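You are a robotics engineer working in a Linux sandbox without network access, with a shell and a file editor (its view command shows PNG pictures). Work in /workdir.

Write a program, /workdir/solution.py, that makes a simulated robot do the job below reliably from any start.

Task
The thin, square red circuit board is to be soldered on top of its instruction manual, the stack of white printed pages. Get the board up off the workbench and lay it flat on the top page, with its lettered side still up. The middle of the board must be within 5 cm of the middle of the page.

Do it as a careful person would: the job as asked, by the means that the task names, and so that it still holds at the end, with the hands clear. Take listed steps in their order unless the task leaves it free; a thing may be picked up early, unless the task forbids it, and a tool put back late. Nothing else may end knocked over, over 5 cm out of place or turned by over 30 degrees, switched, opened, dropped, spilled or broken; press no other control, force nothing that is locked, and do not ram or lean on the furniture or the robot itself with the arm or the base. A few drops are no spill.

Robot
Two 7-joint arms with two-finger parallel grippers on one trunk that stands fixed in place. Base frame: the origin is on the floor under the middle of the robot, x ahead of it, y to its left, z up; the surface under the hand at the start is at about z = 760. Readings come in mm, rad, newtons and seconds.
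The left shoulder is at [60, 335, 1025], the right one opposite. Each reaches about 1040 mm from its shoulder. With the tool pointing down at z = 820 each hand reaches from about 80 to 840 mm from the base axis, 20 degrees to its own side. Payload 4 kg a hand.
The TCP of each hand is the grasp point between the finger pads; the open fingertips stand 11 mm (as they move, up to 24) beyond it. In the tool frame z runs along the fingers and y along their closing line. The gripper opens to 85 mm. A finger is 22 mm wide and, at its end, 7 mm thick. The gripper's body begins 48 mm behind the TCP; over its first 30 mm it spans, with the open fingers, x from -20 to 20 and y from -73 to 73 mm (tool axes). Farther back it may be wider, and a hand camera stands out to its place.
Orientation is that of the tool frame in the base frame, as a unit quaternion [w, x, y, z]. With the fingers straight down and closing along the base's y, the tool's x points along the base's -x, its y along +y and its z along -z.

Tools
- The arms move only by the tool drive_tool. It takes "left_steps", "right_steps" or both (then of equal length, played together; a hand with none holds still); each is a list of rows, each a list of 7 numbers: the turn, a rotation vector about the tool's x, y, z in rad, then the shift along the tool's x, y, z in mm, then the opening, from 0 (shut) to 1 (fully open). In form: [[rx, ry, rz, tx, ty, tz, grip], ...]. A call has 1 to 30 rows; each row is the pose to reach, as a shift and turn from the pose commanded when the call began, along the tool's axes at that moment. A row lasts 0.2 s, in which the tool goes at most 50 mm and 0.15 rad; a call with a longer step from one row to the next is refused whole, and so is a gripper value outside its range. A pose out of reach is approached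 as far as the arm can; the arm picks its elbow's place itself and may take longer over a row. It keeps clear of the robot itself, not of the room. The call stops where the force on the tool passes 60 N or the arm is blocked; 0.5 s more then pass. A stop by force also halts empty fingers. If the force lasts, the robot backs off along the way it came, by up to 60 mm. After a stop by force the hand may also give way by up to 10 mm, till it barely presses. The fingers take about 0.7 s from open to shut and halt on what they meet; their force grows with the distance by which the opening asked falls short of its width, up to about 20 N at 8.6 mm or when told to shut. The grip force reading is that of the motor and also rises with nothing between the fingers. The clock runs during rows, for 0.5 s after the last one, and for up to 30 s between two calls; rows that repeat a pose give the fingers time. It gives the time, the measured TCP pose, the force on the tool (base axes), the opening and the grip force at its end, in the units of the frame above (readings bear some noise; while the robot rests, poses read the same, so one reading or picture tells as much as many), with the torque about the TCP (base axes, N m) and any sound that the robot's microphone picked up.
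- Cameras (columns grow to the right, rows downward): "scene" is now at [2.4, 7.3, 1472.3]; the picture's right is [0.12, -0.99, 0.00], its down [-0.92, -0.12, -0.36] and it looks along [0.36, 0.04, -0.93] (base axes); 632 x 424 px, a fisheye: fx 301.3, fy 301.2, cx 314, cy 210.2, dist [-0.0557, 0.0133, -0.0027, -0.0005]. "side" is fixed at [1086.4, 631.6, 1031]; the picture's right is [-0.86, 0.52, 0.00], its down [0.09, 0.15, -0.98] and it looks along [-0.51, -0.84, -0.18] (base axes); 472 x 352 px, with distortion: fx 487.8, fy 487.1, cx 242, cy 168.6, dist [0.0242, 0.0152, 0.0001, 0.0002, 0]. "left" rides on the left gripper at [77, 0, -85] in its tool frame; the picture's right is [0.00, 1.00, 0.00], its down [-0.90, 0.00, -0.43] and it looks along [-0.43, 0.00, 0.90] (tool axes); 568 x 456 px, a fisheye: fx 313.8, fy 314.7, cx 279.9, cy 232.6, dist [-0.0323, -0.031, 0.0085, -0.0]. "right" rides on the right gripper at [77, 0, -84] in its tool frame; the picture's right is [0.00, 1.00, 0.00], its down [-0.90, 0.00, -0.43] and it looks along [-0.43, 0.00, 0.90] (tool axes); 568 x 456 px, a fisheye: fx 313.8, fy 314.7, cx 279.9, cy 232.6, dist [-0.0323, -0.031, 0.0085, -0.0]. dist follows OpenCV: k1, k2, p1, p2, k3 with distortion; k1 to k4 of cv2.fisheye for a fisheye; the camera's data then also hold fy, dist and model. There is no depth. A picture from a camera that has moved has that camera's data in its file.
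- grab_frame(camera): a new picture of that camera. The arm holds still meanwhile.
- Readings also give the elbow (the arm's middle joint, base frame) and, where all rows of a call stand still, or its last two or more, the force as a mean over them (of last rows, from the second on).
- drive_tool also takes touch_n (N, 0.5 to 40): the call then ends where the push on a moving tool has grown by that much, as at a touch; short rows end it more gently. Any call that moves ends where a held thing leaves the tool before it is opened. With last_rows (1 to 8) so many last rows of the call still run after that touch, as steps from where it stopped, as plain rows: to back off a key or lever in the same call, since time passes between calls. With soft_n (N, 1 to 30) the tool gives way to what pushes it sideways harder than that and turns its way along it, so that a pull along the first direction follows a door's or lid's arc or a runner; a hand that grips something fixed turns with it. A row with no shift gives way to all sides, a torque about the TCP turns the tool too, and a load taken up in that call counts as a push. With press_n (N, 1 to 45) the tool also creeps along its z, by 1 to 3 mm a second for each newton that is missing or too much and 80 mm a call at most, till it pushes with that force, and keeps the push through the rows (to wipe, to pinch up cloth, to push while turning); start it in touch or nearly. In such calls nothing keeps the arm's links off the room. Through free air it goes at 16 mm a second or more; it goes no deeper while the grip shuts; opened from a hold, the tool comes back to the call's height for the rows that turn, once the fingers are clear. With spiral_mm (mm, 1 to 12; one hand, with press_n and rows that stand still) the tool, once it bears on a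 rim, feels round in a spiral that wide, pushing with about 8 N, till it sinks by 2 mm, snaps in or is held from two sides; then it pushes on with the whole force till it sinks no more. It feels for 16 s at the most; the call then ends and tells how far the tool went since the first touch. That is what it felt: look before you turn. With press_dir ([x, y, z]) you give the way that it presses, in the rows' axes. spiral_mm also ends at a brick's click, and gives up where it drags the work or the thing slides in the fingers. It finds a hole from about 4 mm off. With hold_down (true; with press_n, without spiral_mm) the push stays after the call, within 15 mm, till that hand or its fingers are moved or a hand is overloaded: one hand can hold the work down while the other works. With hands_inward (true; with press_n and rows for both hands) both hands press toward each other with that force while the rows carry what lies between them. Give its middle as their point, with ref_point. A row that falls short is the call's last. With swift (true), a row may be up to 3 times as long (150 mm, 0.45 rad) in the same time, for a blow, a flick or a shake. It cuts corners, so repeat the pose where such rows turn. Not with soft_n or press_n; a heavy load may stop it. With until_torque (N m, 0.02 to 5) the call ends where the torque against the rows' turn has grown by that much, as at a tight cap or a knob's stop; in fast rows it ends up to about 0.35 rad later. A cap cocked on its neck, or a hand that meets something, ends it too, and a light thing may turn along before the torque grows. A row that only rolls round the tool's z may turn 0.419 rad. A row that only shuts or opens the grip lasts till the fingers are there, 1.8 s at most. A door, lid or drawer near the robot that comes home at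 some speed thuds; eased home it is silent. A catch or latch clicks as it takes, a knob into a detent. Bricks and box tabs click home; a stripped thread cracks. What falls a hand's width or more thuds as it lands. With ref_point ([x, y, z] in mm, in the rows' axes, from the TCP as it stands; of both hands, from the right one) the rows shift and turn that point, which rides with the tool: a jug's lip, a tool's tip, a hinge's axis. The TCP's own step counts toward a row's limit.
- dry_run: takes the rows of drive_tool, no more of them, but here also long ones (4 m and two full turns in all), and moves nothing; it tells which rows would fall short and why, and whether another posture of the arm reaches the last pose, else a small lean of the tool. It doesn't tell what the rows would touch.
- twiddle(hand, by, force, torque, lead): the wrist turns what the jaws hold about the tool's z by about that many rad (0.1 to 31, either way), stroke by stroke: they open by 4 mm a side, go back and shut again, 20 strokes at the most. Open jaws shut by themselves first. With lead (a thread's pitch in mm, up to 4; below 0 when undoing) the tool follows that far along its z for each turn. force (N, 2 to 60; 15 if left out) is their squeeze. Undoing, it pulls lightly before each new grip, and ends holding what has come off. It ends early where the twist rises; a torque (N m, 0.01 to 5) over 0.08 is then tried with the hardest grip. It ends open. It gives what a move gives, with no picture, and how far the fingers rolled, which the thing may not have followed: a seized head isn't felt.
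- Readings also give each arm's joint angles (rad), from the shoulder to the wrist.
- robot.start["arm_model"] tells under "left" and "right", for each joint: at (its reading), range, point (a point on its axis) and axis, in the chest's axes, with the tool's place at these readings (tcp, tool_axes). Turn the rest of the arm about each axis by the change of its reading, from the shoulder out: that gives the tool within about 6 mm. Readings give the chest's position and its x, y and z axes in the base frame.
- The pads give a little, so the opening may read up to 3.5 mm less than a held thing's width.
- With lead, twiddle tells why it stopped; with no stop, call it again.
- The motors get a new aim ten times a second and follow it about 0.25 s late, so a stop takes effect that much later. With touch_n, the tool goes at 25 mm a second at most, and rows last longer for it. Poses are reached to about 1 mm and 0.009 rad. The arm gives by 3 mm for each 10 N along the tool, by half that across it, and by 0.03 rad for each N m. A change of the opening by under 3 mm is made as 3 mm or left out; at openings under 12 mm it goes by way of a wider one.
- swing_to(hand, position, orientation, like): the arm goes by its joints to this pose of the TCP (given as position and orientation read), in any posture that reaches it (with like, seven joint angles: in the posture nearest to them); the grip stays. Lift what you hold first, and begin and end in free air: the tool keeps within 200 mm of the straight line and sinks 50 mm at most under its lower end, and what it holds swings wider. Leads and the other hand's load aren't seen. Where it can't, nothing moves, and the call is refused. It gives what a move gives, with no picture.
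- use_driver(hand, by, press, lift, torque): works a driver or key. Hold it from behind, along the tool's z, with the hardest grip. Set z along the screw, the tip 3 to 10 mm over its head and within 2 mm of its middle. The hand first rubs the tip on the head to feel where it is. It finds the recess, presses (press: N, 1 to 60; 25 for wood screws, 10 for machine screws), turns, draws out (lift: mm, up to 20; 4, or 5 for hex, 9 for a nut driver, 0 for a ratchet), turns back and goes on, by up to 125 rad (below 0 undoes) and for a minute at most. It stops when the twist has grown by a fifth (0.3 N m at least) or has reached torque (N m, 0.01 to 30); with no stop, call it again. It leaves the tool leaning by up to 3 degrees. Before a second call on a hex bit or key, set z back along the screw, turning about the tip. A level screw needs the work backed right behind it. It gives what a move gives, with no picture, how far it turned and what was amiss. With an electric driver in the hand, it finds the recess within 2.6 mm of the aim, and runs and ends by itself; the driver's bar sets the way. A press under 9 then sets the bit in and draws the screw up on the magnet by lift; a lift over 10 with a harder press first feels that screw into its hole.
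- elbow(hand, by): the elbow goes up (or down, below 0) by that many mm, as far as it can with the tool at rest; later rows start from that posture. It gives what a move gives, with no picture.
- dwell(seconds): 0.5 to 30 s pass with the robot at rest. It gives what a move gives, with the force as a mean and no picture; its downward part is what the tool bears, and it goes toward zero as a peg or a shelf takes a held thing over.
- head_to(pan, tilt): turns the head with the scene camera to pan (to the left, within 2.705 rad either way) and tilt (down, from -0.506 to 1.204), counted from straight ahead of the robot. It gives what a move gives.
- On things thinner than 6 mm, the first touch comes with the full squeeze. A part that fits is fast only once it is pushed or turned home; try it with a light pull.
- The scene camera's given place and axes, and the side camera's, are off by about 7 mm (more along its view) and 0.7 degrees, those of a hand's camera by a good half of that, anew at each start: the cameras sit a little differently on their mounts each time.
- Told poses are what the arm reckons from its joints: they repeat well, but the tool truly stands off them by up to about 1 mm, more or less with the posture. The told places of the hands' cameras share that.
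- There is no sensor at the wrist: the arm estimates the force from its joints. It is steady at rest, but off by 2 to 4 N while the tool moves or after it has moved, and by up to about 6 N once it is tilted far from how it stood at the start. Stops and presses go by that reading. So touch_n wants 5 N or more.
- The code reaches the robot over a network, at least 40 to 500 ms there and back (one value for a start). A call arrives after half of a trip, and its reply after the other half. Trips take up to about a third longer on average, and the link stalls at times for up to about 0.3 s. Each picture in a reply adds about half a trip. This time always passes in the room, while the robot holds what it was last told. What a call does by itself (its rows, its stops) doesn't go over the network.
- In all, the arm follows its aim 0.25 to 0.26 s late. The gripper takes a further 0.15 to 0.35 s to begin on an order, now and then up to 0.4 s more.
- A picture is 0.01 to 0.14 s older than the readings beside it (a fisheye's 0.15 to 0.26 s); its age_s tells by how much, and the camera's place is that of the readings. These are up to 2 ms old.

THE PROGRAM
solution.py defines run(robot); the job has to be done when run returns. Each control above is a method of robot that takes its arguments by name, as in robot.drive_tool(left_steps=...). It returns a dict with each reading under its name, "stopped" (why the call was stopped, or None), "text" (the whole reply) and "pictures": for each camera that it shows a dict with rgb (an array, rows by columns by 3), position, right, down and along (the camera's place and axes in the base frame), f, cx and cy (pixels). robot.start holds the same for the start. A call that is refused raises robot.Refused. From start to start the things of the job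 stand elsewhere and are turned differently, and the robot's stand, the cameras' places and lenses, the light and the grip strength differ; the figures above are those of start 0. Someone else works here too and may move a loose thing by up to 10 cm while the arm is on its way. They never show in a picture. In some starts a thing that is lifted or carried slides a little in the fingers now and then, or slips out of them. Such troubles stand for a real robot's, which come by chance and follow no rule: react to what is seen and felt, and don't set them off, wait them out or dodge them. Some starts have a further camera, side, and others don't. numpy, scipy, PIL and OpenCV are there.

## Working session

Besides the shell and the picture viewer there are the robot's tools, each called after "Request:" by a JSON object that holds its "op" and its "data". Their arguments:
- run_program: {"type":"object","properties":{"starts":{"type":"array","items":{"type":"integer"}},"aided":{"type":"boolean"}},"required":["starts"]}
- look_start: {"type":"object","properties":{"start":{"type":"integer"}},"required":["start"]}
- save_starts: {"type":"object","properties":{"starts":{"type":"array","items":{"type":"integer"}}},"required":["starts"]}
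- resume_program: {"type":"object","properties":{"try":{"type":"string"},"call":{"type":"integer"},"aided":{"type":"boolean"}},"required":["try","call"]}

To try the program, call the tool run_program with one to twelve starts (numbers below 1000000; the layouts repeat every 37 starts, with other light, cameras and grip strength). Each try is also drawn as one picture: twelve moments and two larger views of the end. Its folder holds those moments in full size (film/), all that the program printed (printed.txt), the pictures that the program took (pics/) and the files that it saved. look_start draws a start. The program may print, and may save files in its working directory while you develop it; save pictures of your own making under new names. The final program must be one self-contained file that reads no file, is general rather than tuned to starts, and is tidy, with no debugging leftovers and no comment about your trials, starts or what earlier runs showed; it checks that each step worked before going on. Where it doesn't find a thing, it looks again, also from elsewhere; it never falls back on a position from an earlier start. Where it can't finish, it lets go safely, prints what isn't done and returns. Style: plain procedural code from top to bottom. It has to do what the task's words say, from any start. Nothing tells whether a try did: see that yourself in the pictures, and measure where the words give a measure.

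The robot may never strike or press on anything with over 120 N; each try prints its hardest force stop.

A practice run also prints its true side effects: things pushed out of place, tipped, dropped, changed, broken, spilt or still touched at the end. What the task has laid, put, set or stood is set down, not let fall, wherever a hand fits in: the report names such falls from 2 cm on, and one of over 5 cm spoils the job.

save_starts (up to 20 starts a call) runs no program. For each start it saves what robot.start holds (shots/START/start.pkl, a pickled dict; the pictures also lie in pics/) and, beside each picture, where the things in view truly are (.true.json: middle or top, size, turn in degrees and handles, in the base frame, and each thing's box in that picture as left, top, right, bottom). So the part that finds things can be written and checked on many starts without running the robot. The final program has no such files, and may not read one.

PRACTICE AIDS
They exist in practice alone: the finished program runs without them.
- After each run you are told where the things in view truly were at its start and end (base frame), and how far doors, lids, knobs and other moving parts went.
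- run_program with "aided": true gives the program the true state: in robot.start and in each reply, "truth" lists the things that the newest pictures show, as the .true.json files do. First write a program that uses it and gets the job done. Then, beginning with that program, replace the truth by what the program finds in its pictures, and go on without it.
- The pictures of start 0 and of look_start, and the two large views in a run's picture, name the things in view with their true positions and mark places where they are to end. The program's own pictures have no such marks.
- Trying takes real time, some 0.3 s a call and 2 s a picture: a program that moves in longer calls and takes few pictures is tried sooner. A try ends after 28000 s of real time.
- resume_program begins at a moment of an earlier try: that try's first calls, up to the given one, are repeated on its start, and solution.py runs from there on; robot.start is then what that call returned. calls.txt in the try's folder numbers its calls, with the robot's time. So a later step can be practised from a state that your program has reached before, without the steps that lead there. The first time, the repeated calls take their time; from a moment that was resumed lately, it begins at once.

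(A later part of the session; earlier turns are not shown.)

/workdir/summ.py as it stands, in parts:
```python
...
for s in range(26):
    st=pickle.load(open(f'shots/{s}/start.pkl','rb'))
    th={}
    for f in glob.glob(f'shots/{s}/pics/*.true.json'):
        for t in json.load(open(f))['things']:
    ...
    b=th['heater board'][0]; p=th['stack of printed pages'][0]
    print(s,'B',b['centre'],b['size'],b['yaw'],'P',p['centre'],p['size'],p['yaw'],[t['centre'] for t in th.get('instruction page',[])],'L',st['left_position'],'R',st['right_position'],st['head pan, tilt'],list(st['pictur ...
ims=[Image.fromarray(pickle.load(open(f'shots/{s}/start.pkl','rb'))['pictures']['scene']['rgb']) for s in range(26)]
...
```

View /workdir/m0.png

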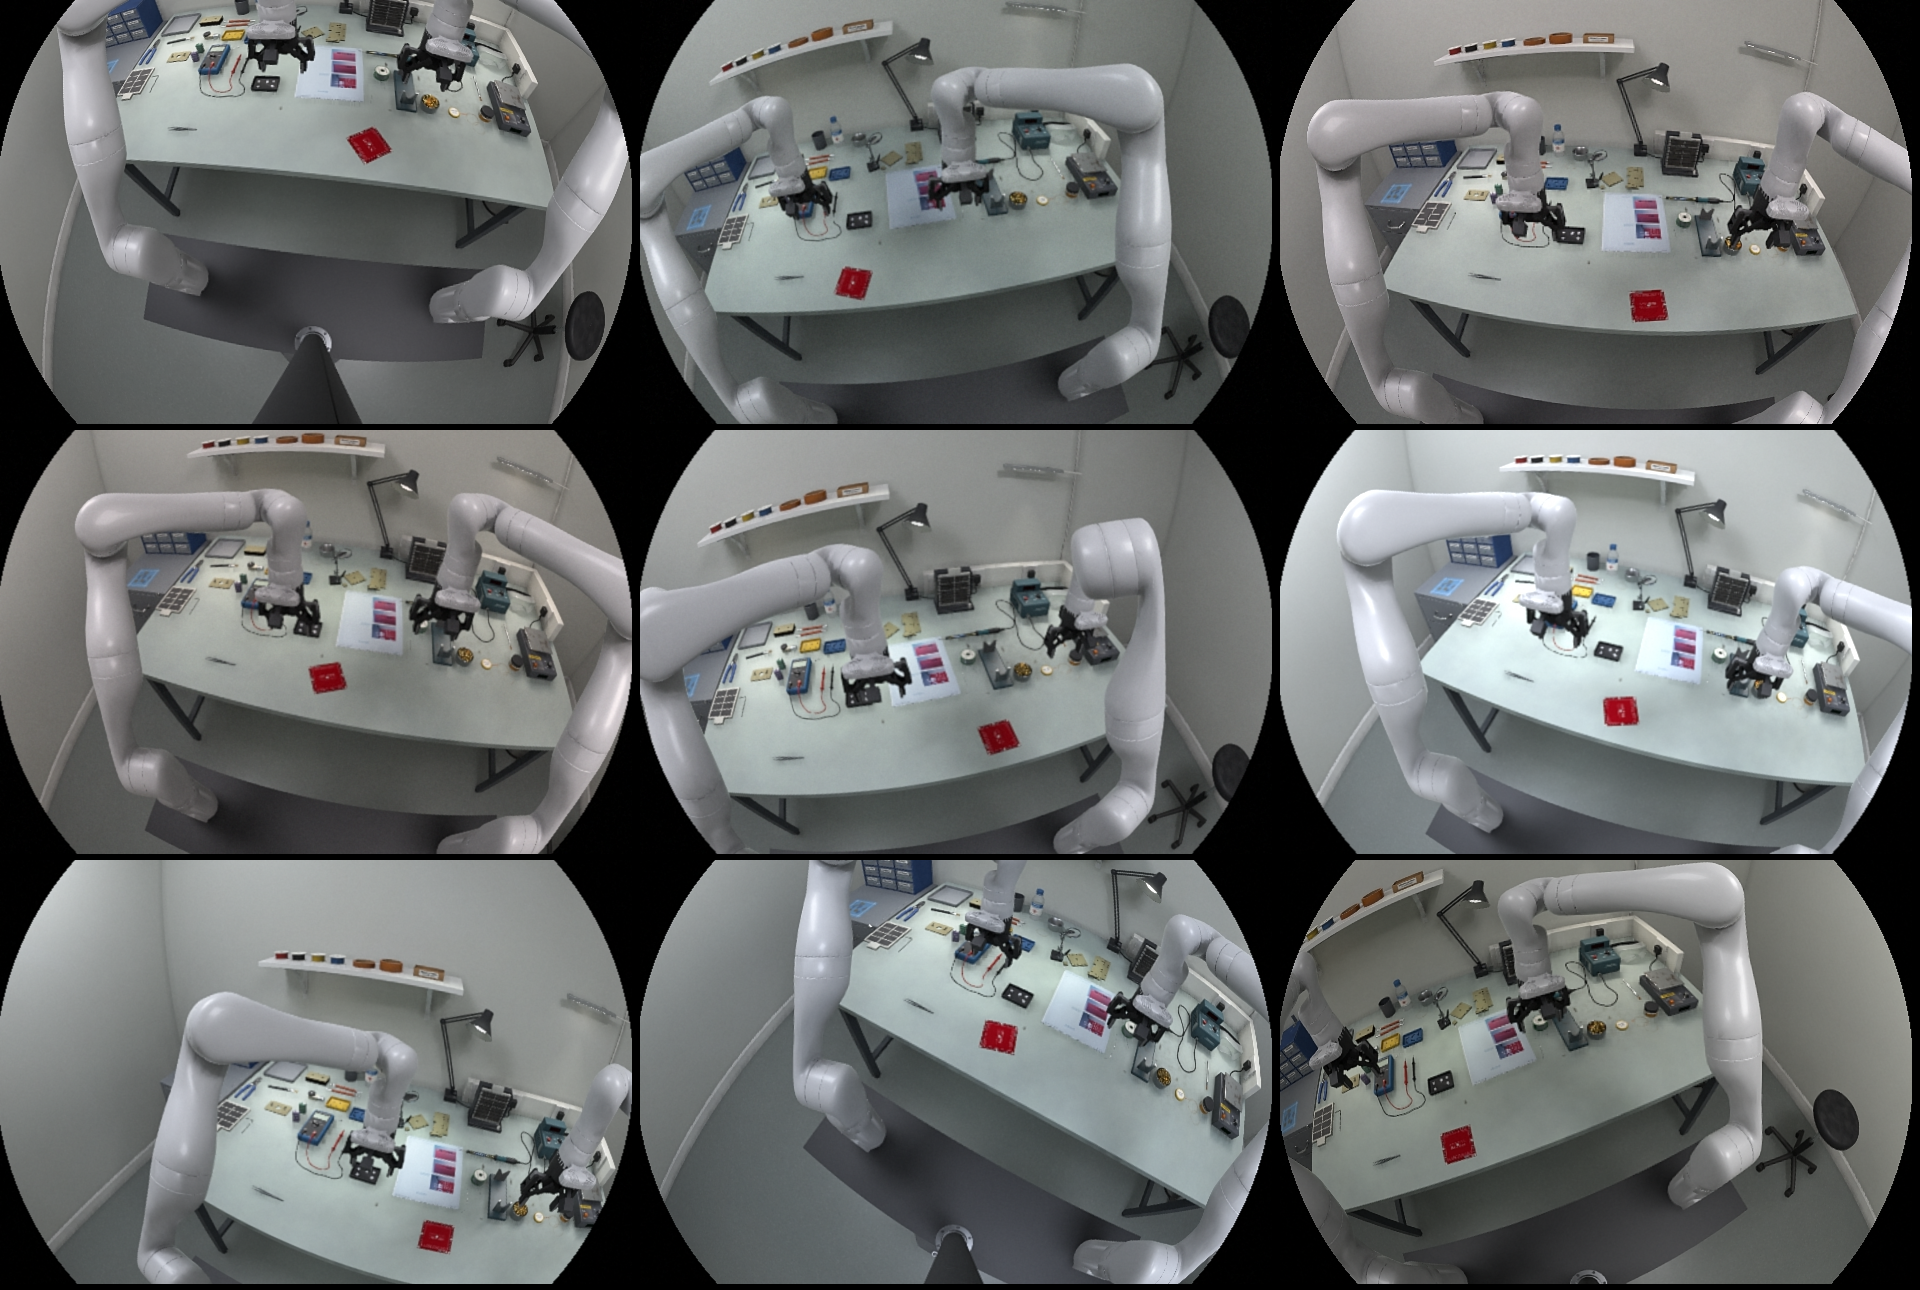

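View /workdir/m1.png

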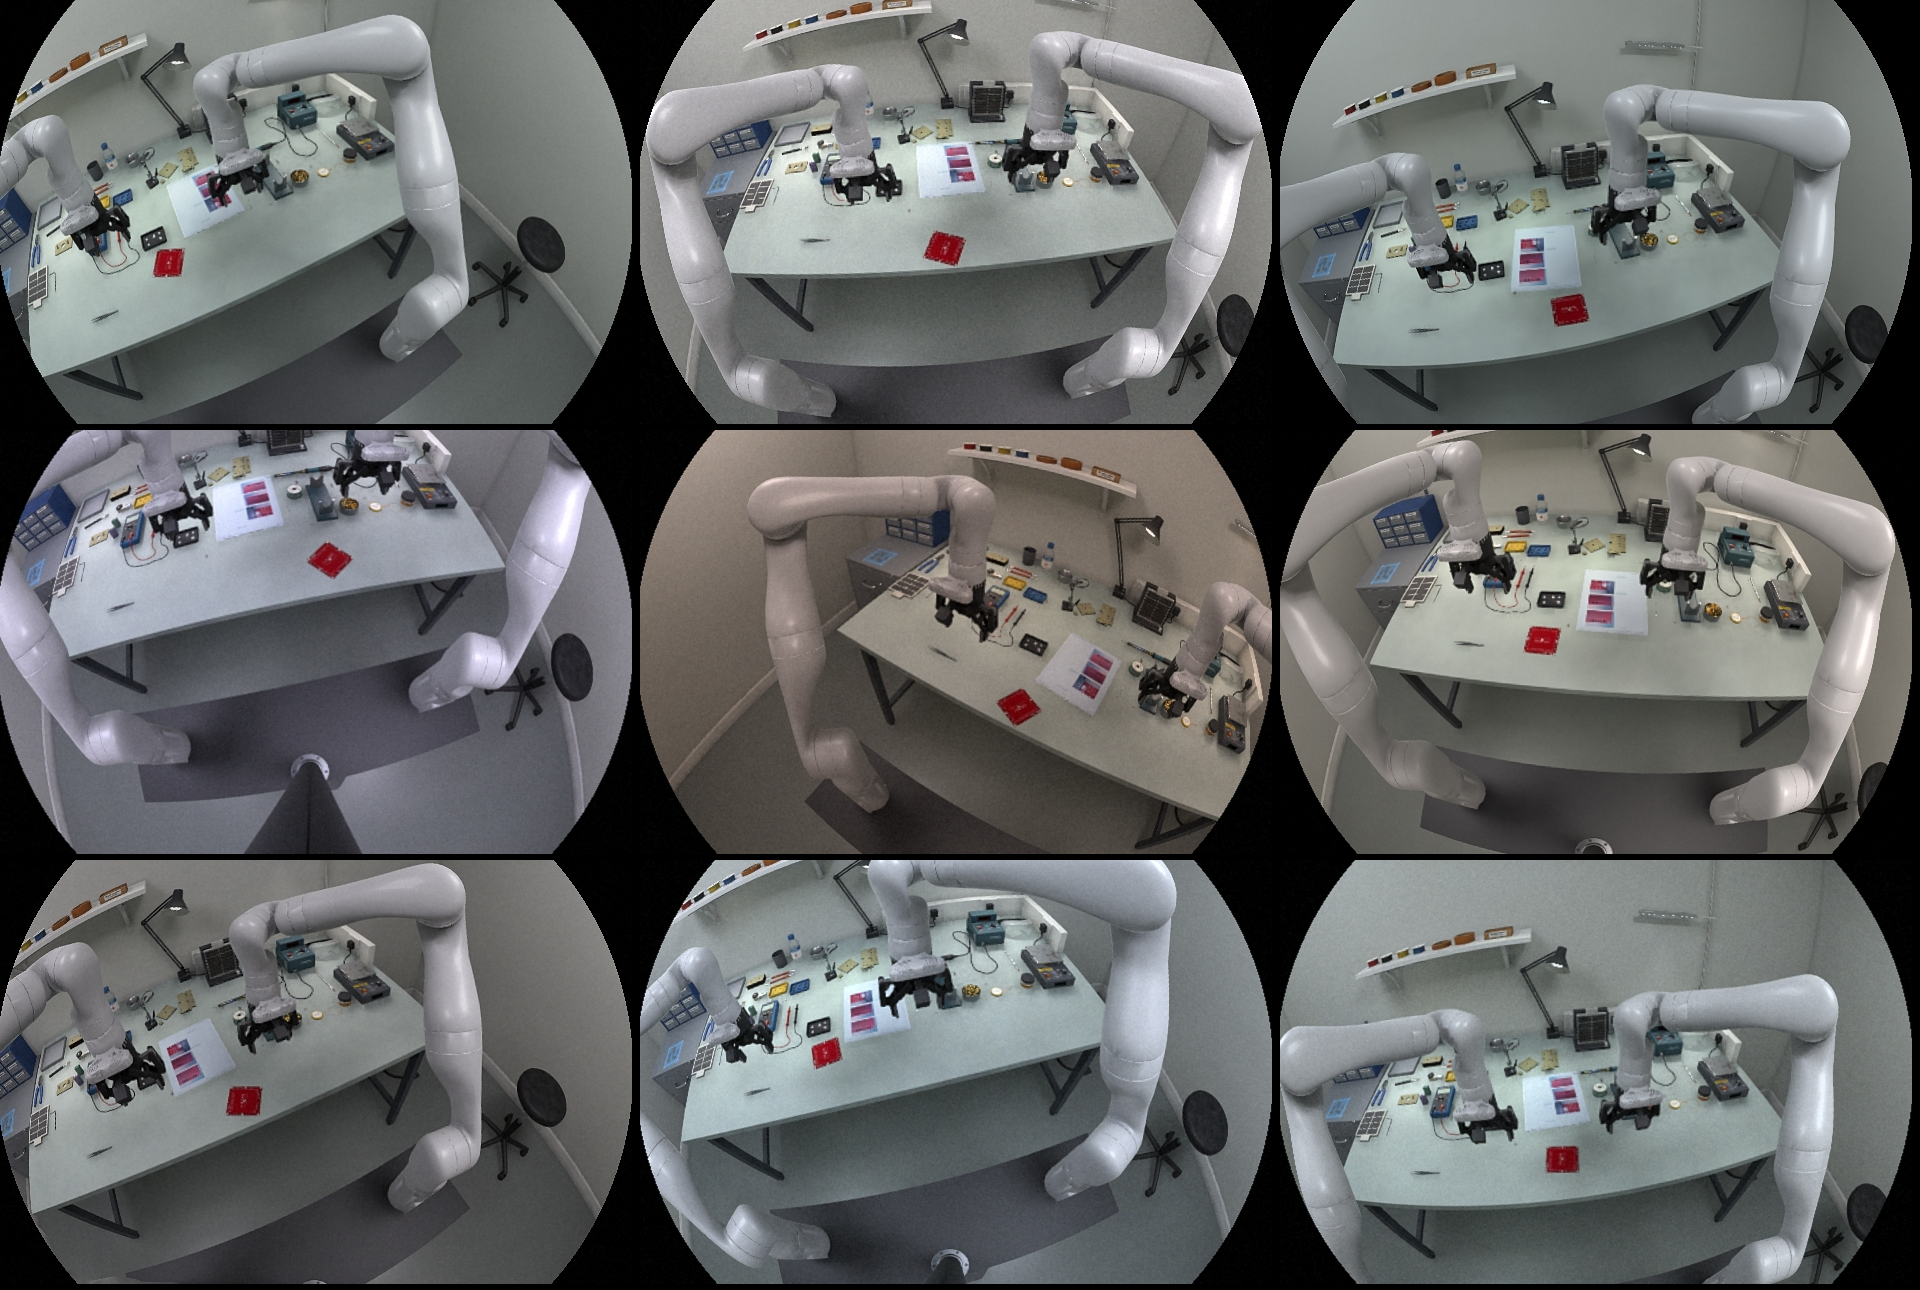

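View /workdir/m2.png

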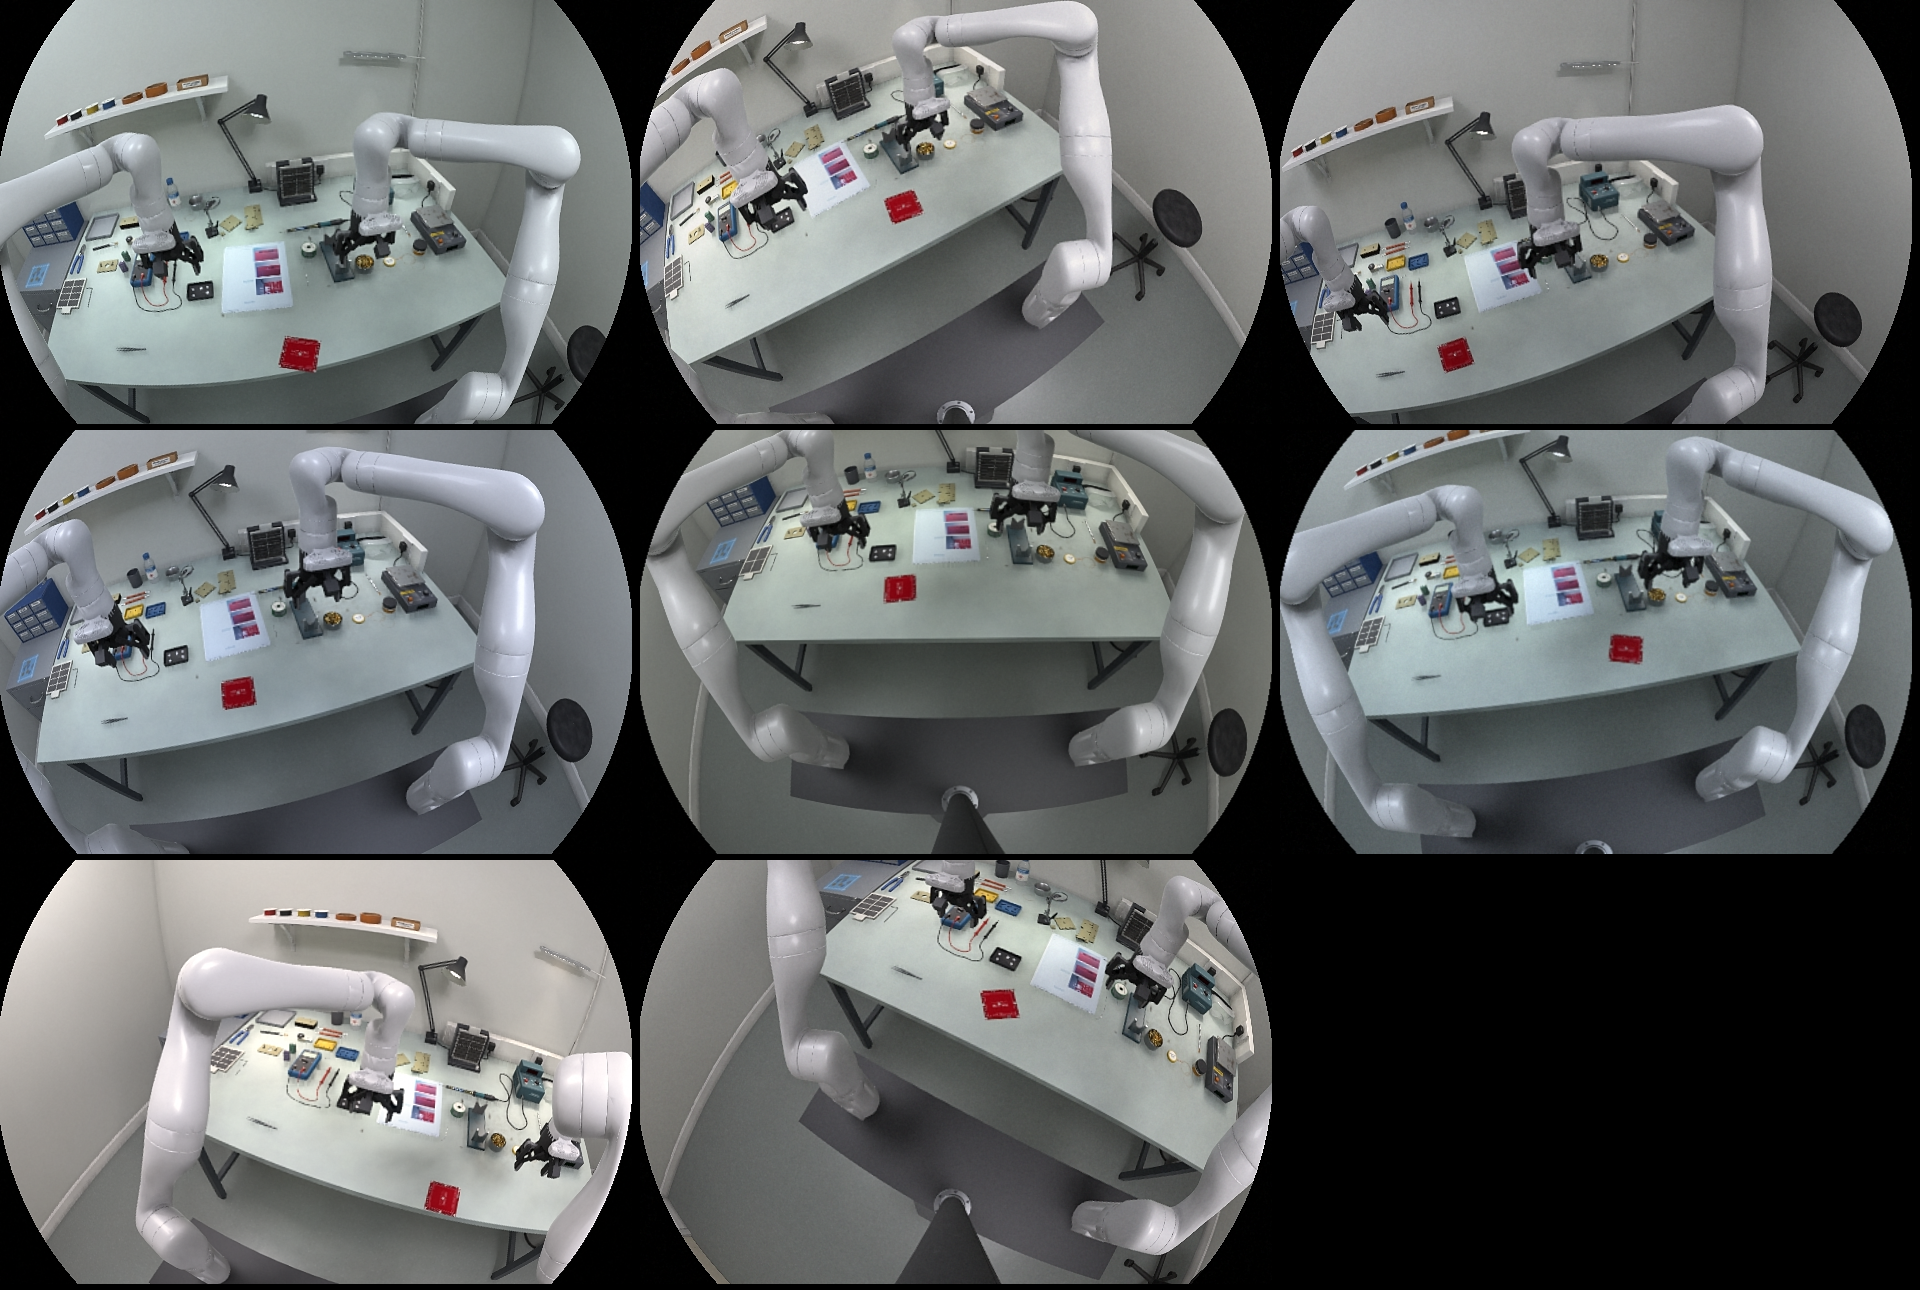

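```bash
cd /workdir; cat > lib.py <<'E'
import pickle,json,glob,numpy as np,cv2
from PIL import Image
def project(pic,P):
    d=np.asarray(P,float)-pic['position']
    x=d@pic['right'];y=d@pic['down'];z=d@pic['along']
    k=pic.get('dist',np.zeros(5))
    if pic.get('model')=='fisheye':
        r=np.hypot(x,y)+1e-9;t=np.arctan2(r,z)
        td=t*(1+k[0]*t**2+k[1]*t**4+k[2]*t**6+k[3]*t**8)
        u,v=x/r*td,y/r*td; ok=t<1.1
    else:
        ok=z>1; z=np.where(ok,z,1);a=x/z;b=y/z;r2=a*a+b*b
        g=1+k[0]*r2+k[1]*r2**2+k[4]*r2**3
        u=a*g+2*k[2]*a*b+k[3]*(r2+2*a*a);v=b*g+k[2]*(r2+2*b*b)+2*k[3]*a*b
    return u*pic['f']+pic['cx'],v*pic.get('fy',pic['f'])+pic['cy'],ok
def top(pic,z=760,x0=250,x1=1050,y0=-450,y1=450,s=2):
    X,Y=np.meshgrid(np.arange(x1,x0,-s),np.arange(y1,y0,-s),indexing='ij')
    u,v,ok=project(pic,np.stack([X,Y,np.full(X.shape,z)],-1))
    u[~ok]=-9
    return cv2.remap(pic['rgb'],u.astype('f4'),v.astype('f4'),cv2.INTER_LINEAR)
def load(s): return pickle.load(open(f'shots/{s}/start.pkl','rb'))
def truth(s):
    th={}
    for f in glob.glob(f'shots/{s}/pics/*.true.json'):
        for t in json.load(open(f))['things']: th.setdefault(t['name'],t)
    return th
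def loadpic(f):
    p=json.load(open(f.replace('.png','.json')))
    p={k:(np.array(v) if isinstance(v,list) else v) for k,v in p.items()}
    p['rgb']=np.array(Image.open(f).convert('RGB'));return p
def montage(ims,n,f):
    h=max(i.shape[0] for i in ims);w=max(i.shape[1] for i in ims)
    M=np.zeros((h*((len(ims)+n-1)//n),w*n,3),'u1')
    for k,i in enumerate(ims):
        if i.ndim==2:i=np.dstack([i]*3)
        M[h*(k//n):h*(k//n)+i.shape[0],w*(k%n):w*(k%n)+i.shape[1]]=i
    Image.fromarray(M).save(f)
E
python3 -c "
from lib import *
ims=[]
for s in (0,13,24):
    st=load(s)
    ims+=[top(st['pictures'][c]) for c in ('scene','left','right')]
montage(ims,3,'t.png')
"
```

```text
(no output)
```

View /workdir/t.png

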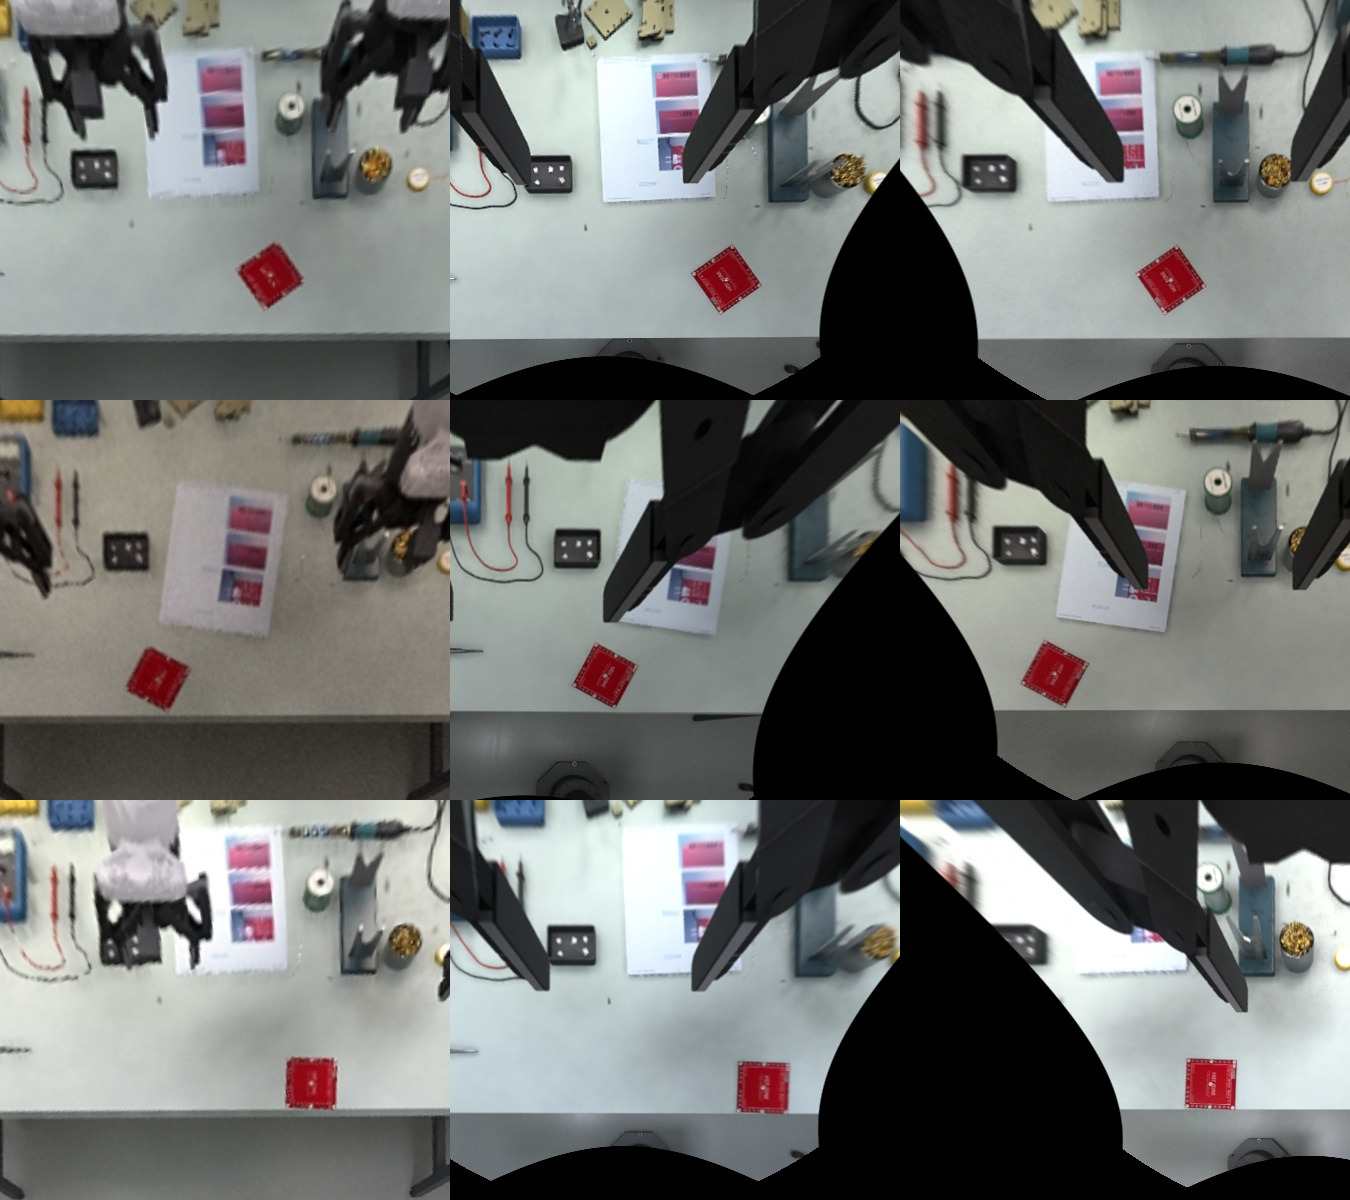

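```bash
cd /workdir; cat > kin.py <<'E'
import numpy as np
from scipy.spatial.transform import Rotation as Rot
from scipy.optimize import least_squares
from lib import load
st=load(0)
def fk(h,q,full=False):
    m=st['arm_model'][h]
    R=np.eye(3);t=np.zeros(3);pts=[]
    for p,a,q0,qi in zip(m['point'],m['axis'],m['at'],q):
        p=np.array(p);a=np.array(a);a=a/np.linalg.norm(a)
        pts.append(R@p+t+[0,0,1025])
        Ri=Rot.from_rotvec(a*(qi-q0)).as_matrix()
        t=t+R@(p-Ri@p);R=R@Ri
    P=R@np.array(m['tcp'])+t+[0,0,1025];A=R@np.array(m['tool_axes']).T
    return (P,A,np.array(pts)) if full else (P,A)
def ik(h,P,A,q0,w=1e-3):
    rg=np.array(st['arm_model'][h]['range'])
    def f(q):
        p,a=fk(h,q)
        return np.r_[(p-P)/100,Rot.from_matrix(a@A.T).as_rotvec()*3,w*(q-q0)]
    r=least_squares(f,np.clip(q0,rg[:,0]+.01,rg[:,1]-.01),bounds=(rg[:,0],rg[:,1]))
    return r.x,np.abs(r.fun[:6]).max()
def side(psi,pitch,up):
    z=np.array([np.cos(psi)*np.cos(pitch),np.sin(psi)*np.cos(pitch),-np.sin(pitch)])
    y=up*np.array([np.cos(psi)*np.sin(pitch),np.sin(psi)*np.sin(pitch),np.cos(pitch)])
    return np.c_[np.cross(y,z),y,z]
E
python3 -c "
from kin import *
np.set_printoptions(precision=2,suppress=True,linewidth=200)
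for s in (1,4,9):
  t=load(s)
  for h in ('left','right'): print(s,h,t[h+'_joint angles'],t[h+'_position'],fk(h,np.array(t[h+'_joint angles']))[0])
# analytic: elbow circle
def circ(h,P,psi):
    S=np.array([60,335 if h=='left' else -335,1025.]);z=np.array([np.cos(psi),np.sin(psi),0]);W=P-310*z
    d=np.linalg.norm(W-S);u=(W-S)/d
    a=(420.8**2-314.4**2+d*d)/(2*d);r=np.sqrt(max(420.8**2-a*a,0))
    e1=np.array([0,0,1.])-u[2]*u;e1/=np.linalg.norm(e1);e2=np.cross(u,e1)
    out=[]
    for ph in np.radians(np.arange(-90,91,30)):
        E=S+a*u+r*(np.cos(ph)*e1+np.sin(ph)*e2)
        f=(W-E)/314.4
        out.append(f'{np.degrees(ph):.0f}:{E.round()} j6={np.degrees(np.arccos(f@z)):.0f} j2={np.degrees(np.arccos((E-S)[2]/420.8)):.0f}')
    print(h,P,np.degrees(psi).round(),'W',W.round(),'d',d.round(),'j4',np.degrees(np.pi-np.arccos((420.8**2+314.4**2-d*d)/2/420.8/314.4)).round());print('   ',*out,sep='\n    ')
for P,psi in (([340,100,761],0),([340,0,761],-30),([340,-100,761],-30),([340,-200,761],-30),([340,-200,761],-45)):
    circ('left',np.array(P,float),np.radians(psi))
"
```

```text
1 left [-0.424, 0.717, -0.984, 1.382, 0.597, 1.353, 2.571] [561.5, 278.9, 971.5] [561.55 279.49 971.78]
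1 right [0.131, 0.627, -0.539, 1.337, 0.323, 1.262, 2.459] [532.9, -110.2, 965.0] [ 532.63 -109.99  965.09]
4 left [0.396, 0.487, -0.347, 1.405, 0.168, 1.278, 2.386] [457.5, 48.7, 998.3] [457.52  49.08 998.78]
4 right [0.309, 0.541, 0.883, 1.55, -0.431, 1.255, -2.505] [516.2, -443.8, 973.7] [ 516.09 -443.42  973.93]
9 left [-0.195, 0.51, -0.778, 1.433, 0.36, 1.346, 2.543] [506.1, 197.9, 1016.7] [ 505.73  198.21 1016.5 ]
9 right [-0.031, 0.604, -0.695, 1.407, 0.389, 1.271, 2.449] [523.5, -146.9, 973.7] [ 522.52 -147.11  973.39]
left [340. 100. 761.] 0.0 W [ 30. 100. 761.] d 355.0 j4 125.0
   
    -90:[340. 106. 811.] j6=171 j2=121
    -60:[285.  -3. 914.] j6=144 j2=105
    -30:[163. -71. 989.] j6=115 j2=95
    0:[   7.  -82. 1016.] j6=86 j2=91
    30:[-142.  -32.  989.] j6=57 j2=95
    60:[-243.   65.  914.] j6=30 j2=105
    90:[-269.  183.  811.] j6=18 j2=121
left [340.   0. 761.] -30.0 W [ 72. 155. 761.] d 320.0 j4 131.0
   
    -90:[382. 196. 792.] j6=142 j2=124
    -60:[348.  65. 880.] j6=155 j2=110
    -30:[240. -37. 944.] j6=140 j2=101
    0:[ 87. -81. 968.] j6=115 j2=98
    30:[-71. -57. 944.] j6=87 j2=101
    60:[-191.   30.  880.] j6=58 j2=110
    90:[-241.  156.  792.] j6=30 j2=124
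left [ 340. -100.  761.] -30.0 W [ 72.  55. 761.] d 385.0 j4 119.0
   
    -90:[370. 134. 823.] j6=134 j2=119
    -60:[333.  29. 933.] j6=140 j2=103
    -30:[ 227.  -51. 1013.] j6=127 j2=92
    0:[  77.  -85. 1042.] j6=104 j2=88
    30:[ -74.  -64. 1013.] j6=78 j2=92
    60:[-187.    7.  933.] j6=50 j2=103
    90:[-232.  109.  823.] j6=23 j2=119
left [ 340. -200.  761.] -30.0 W [ 72. -45. 761.] d 463.0 j4 103.0
   
    -90:[346.  84. 845.] j6=123 j2=115
    -60:[311.   4. 959.] j6=126 j2=99
    -30:[ 211.  -57. 1043.] j6=114 j2=88
    0:[  73.  -83. 1073.] j6=94 j2=83
    30:[ -67.  -66. 1043.] j6=70 j2=88
    60:[-170.  -11.  959.] j6=44 j2=99
    90:[-210.   67.  845.] j6=17 j2=115
left [ 340. -200.  761.] -45.0 W [121.  19. 761.] d 416.0 j4 113.0
   
    -90:[392. 161. 833.] j6=107 j2=117
    -60:[371.  62. 947.] j6=118 j2=101
    -30:[ 278.  -25. 1029.] j6=117 j2=89
    0:[ 139.  -77. 1060.] j6=105 j2=85
    30:[  -9.  -80. 1029.] j6=86 j2=89
    60:[-127.  -33.  947.] j6=64 j2=101
    90:[-184.   50.  833.] j6=41 j2=117
```

```bash
cd /workdir; cat > common.py <<'E'
import numpy as np, cv2
from scipy.spatial.transform import Rotation as Rot
np.set_printoptions(precision=2,suppress=True,linewidth=200)
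def pose(r,h):
    w,x,y,z=r[h+'_orientation']
    return np.array(r[h+'_position'],float),Rot.from_quat([x,y,z,w]).as_matrix()
def quat(A):
    x,y,z,w=Rot.from_matrix(A).as_quat();return [w,x,y,z]
def down(yaw=0):
    return Rot.from_euler('z',yaw).as_matrix()@np.diag([-1.,1,-1])
def side(psi,pitch,up):
    z=np.array([np.cos(psi)*np.cos(pitch),np.sin(psi)*np.cos(pitch),-np.sin(pitch)])
    y=up*np.array([np.cos(psi)*np.sin(pitch),np.sin(psi)*np.sin(pitch),np.cos(pitch)])
    return np.c_[np.cross(y,z),y,z]
def row(base,P,A,g):
    p,a=base
    return [*map(float,Rot.from_matrix(a.T@A).as_rotvec()),*map(float,a.T@(P-p)),float(g)]
def interp(p0,a0,P,A,mm=40,rad=.12):
    rv=Rot.from_matrix(a0.T@A).as_rotvec()
    n=max(1,int(np.ceil(max(np.linalg.norm(P-p0)/mm,np.linalg.norm(rv)/rad))))
    return [(p0+(P-p0)*k/n,a0@Rot.from_rotvec(rv*k/n).as_matrix()) for k in range(1,n+1)]
def go(robot,r,h,targets,g,mm=40,rad=.12,**kw):
    cur=pose(r,h);path=[]
    for P,A in targets:
        path+=interp(*cur,np.array(P,float),A,mm,rad);cur=path[-1]
    for k in range(0,len(path),30):
        b=pose(r,h)
        r=robot.drive_tool(**{h+'_steps':[row(b,P,A,g) for P,A in path[k:k+30]]},**kw)
        if r['stopped']:break
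    return r
def show(tag,r,h):
    print(tag,'t',r['clock'],'pos',r[h+'_position'],'F',r[h+'_force'],'T',r[h+'_wrist_torque'],'gap',r[h+'_finger_gap'],r[h+'_grip_force'],'q',r[h+'_joint angles'],'elb',r[h+'_elbow'],'STOP',r['stopped'])
E
cat common.py > solution.py; cat >> solution.py <<'E'
def run(robot):
    r=robot.start
    first=True
    for h,s in (('left',1),('right',-1)):
        b=pose(r,h)
        for x in (295,395):
          for psi in (30,45,60):
            for y in (0,100,200,300):
                A=side(np.radians(-psi*s),0,-s)
                P=np.array([x,y*s,761.])
                pre=P-70*A[:,2]
                rows=[row(b,pre+[0,0,150],A,.6),row(b,pre,A,.6),row(b,P,A,.6)]
                d=robot.dry_run(**{h+'_steps':rows})
                if first: print(d.keys());first=False
                print(h,x,psi,y,d['text'])
    r=go(robot,r,'left',[([400,200,950],down())],.6)
    print(r['text'],r['pictures'].keys())
E
```

```text
(no output)
```

Request:
{"op": "run_program", "data": {"starts": [0]}}

```text
start 0: the program ran to its end; ended at 11 s after 49 calls; force stops 0; side effects: none; picture: runs/003_start0/film.png
truly, at the start (base frame, mm): heater board middle [495.0, -97.0, 761.0], turned -145.0 degrees; stack of printed pages middle [795.0, 40.0, 762.0], turned -178.0 degrees; three-pin header middle [689.0, 225.0, 766.0], turned 31.0 degrees; two-pin header middle [714.0, 225.0, 766.0], turned -90.0 degrees; black parts tray middle [700.0, 250.0, 768.0], turned -90.0 degrees; two-pin header middle [686.0, 273.0, 766.0], turned -43.0 degrees; three-pin header middle [711.0, 247.0, 766.0], turned -6.0 degrees; brass wool tip cleaner middle [685.0, -295.0, 781.0], turned -90.0 degrees; two-pin header middle [711.0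, 276.0, 766.0], turned -80.0 degrees; piece of solder wire middle [705.0, -95.0, 760.0], turned -2.0 degrees; iron rest middle [740.0, -215.0, 793.0], turned -90.0 degrees; solder wick reel middle [683.0, -406.0, 764.0], turned -80.0 degrees; instruction page middle [792.0, 39.0, 765.0], its own corners [[927.0, 152.0, 765.0], [648.0, 141.0, 765.0], [657.0, -75.0, 765.0], [936.0, -64.0, 765.0]], 100% lying open; instruction page middle [799.0, 37.0, 765.0], its own corners [[935.0, 150.0, 765.0], [655.0, 140.0, 765.0], [663.0, -75.0, 765.0], [942.0, -66.0, 765.0]], 100% lying open; solder reel middle [771.0, -141.0, 774.0], turned -168.0 degrees; black test lead middle [680.0, 408.0, 766.0]
truly, at the end (base frame, mm): heater board middle [495.0, -97.0, 761.0], turned -145.0 degrees; stack of printed pages middle [795.0, 40.0, 762.0], turned -178.0 degrees; brass wool tip cleaner middle [685.0, -295.0, 781.0], turned -90.0 degrees; piece of solder wire middle [705.0, -95.0, 760.0], turned -2.0 degrees; three-pin header middle [689.0, 225.0, 766.0], turned 31.0 degrees; iron rest middle [740.0, -215.0, 793.0], turned -90.0 degrees; two-pin header middle [686.0, 273.0, 766.0], turned -43.0 degrees; tweezer leg middle [498.0, 482.0, 765.0], turned to -0.0 degrees (shut 0.0, open 4.0); tweezers middle [502.0, 492.0, 765.0], turned -90.0 degrees; black parts tray middle [700.0, 250.0, 768.0], turned -90.0 degrees; three-pin header middle [711.0, 247.0, 766.0], turned -6.0 degrees; two-pin header middle [714.0, 225.0, 766.0], turned -90.0 degrees; two-pin header middle [711.0, 276.0, 766.0], turned -80.0 degrees; solder wick reel middle [683.0, -406.0, 764.0], turned -80.0 degrees; solder reel middle [771.0, -141.0, 774.0], turned -168.0 degrees; black test lead middle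 [680.0, 408.0, 766.0]
truly, parts that move: tweezer leg turns from 0 (shut) to 4 (open) degrees: -0 at the start, -0 to -0 on the way, -0 at the end
 at the shoulder); short by 96.0 mm and 0.681 rad; no clear posture reaches the last pose from here; it does with the tool turned by [-0.192, 0.192, 0.0] rad about the base axes)
right 395 45 100 right hand would fall short: row 1, 2, 3 (row 1: joint 4 at its end (1 is at the shoulder); short by 80.0 mm and 0.663 rad; no clear posture reaches the last pose from here; it does with the tool turned by [-0.14, 0.122, 0.192] rad about the base axes)
right 395 45 200 right hand would fall short: row 1, 2, 3 (row 1: joint 4 at its end (1 is at the shoulder); short by 71.0 mm and 0.576 rad; no clear posture reaches the last pose from here; it does with the tool turned by [-0.192, 0.192, 0.0] rad about the base axes)
right 395 45 300 right hand would fall short: row 2, 3 (row 2: joint 2, 7 at its end (1 is at the shoulder); short by 39.0 mm and 0.017 rad; another posture of the arm reaches the last pose)
right 395 60 0 right hand would fall short: row 1, 2, 3 (row 1: joint 4 at its end (1 is at the shoulder); short by 65.0 mm and 0.471 rad; another posture of the arm reaches the last pose)
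right 395 60 100 right hand would fall short: row 1, 2, 3 (row 1: joint 4 at its end (1 is at the shoulder); short by 44.0 mm and 0.367 rad; another posture of the arm reaches the last pose)
right 395 60 200 right hand would fall short: row 2, 3 (row 2: joint 2, 7 at its end (1 is at the shoulder); short by 32.0 mm and 0.017 rad; another posture of the arm reaches the last pose)
right 395 60 300 right hand would fall short: row 2, 3 (row 2: joint 2, 7 at its end (1 is at the shoulder); short by 42.0 mm and 0.017 rad; another posture of the arm reaches the last pose)
clock: 11.3
left_position: [400.1, 200.5, 949.7]
left_orientation: [0.001, 0.0, 1.0, 0.0]
left_force: [-0.9, -1.3, 0.7]
left_wrist_torque: [0.12, -0.1, 0.02]
left_finger_gap: 51.2
left_grip_force: 0.1
left_joint angles: [-0.269, 0.353, -0.822, 1.894, 0.302, 1.023, 2.461]
left_elbow: [193.9, 374.9, 1420.9]
right_position: [510.5, -186.5, 1025.1]
right_orientation: [0.0, 0.001, 1.0, 0.0]
right_force: [0.1, 0.4, -0.6]
right_wrist_torque: [-0.08, -0.02, 0.01]
right_finger_gap: 85.3
right_grip_force: 0.1
right_joint angles: [-0.188, 0.538, -0.831, 1.384, 0.394, 1.389, 2.499]
right_elbow: [266.0, -377.1, 1389.1]
left joints allow a turn about the tool's z of: [1.571, -5.934]
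chest position: [0.1, 0.1, 1025.0]
chest axes: [[1.0, 0.0001, 0.0], [-0.0001, 1.0, 0.0], [0.0, 0.0, 1.0]]
head pan, tilt: [0.124, 1.201] dict_keys([])
```

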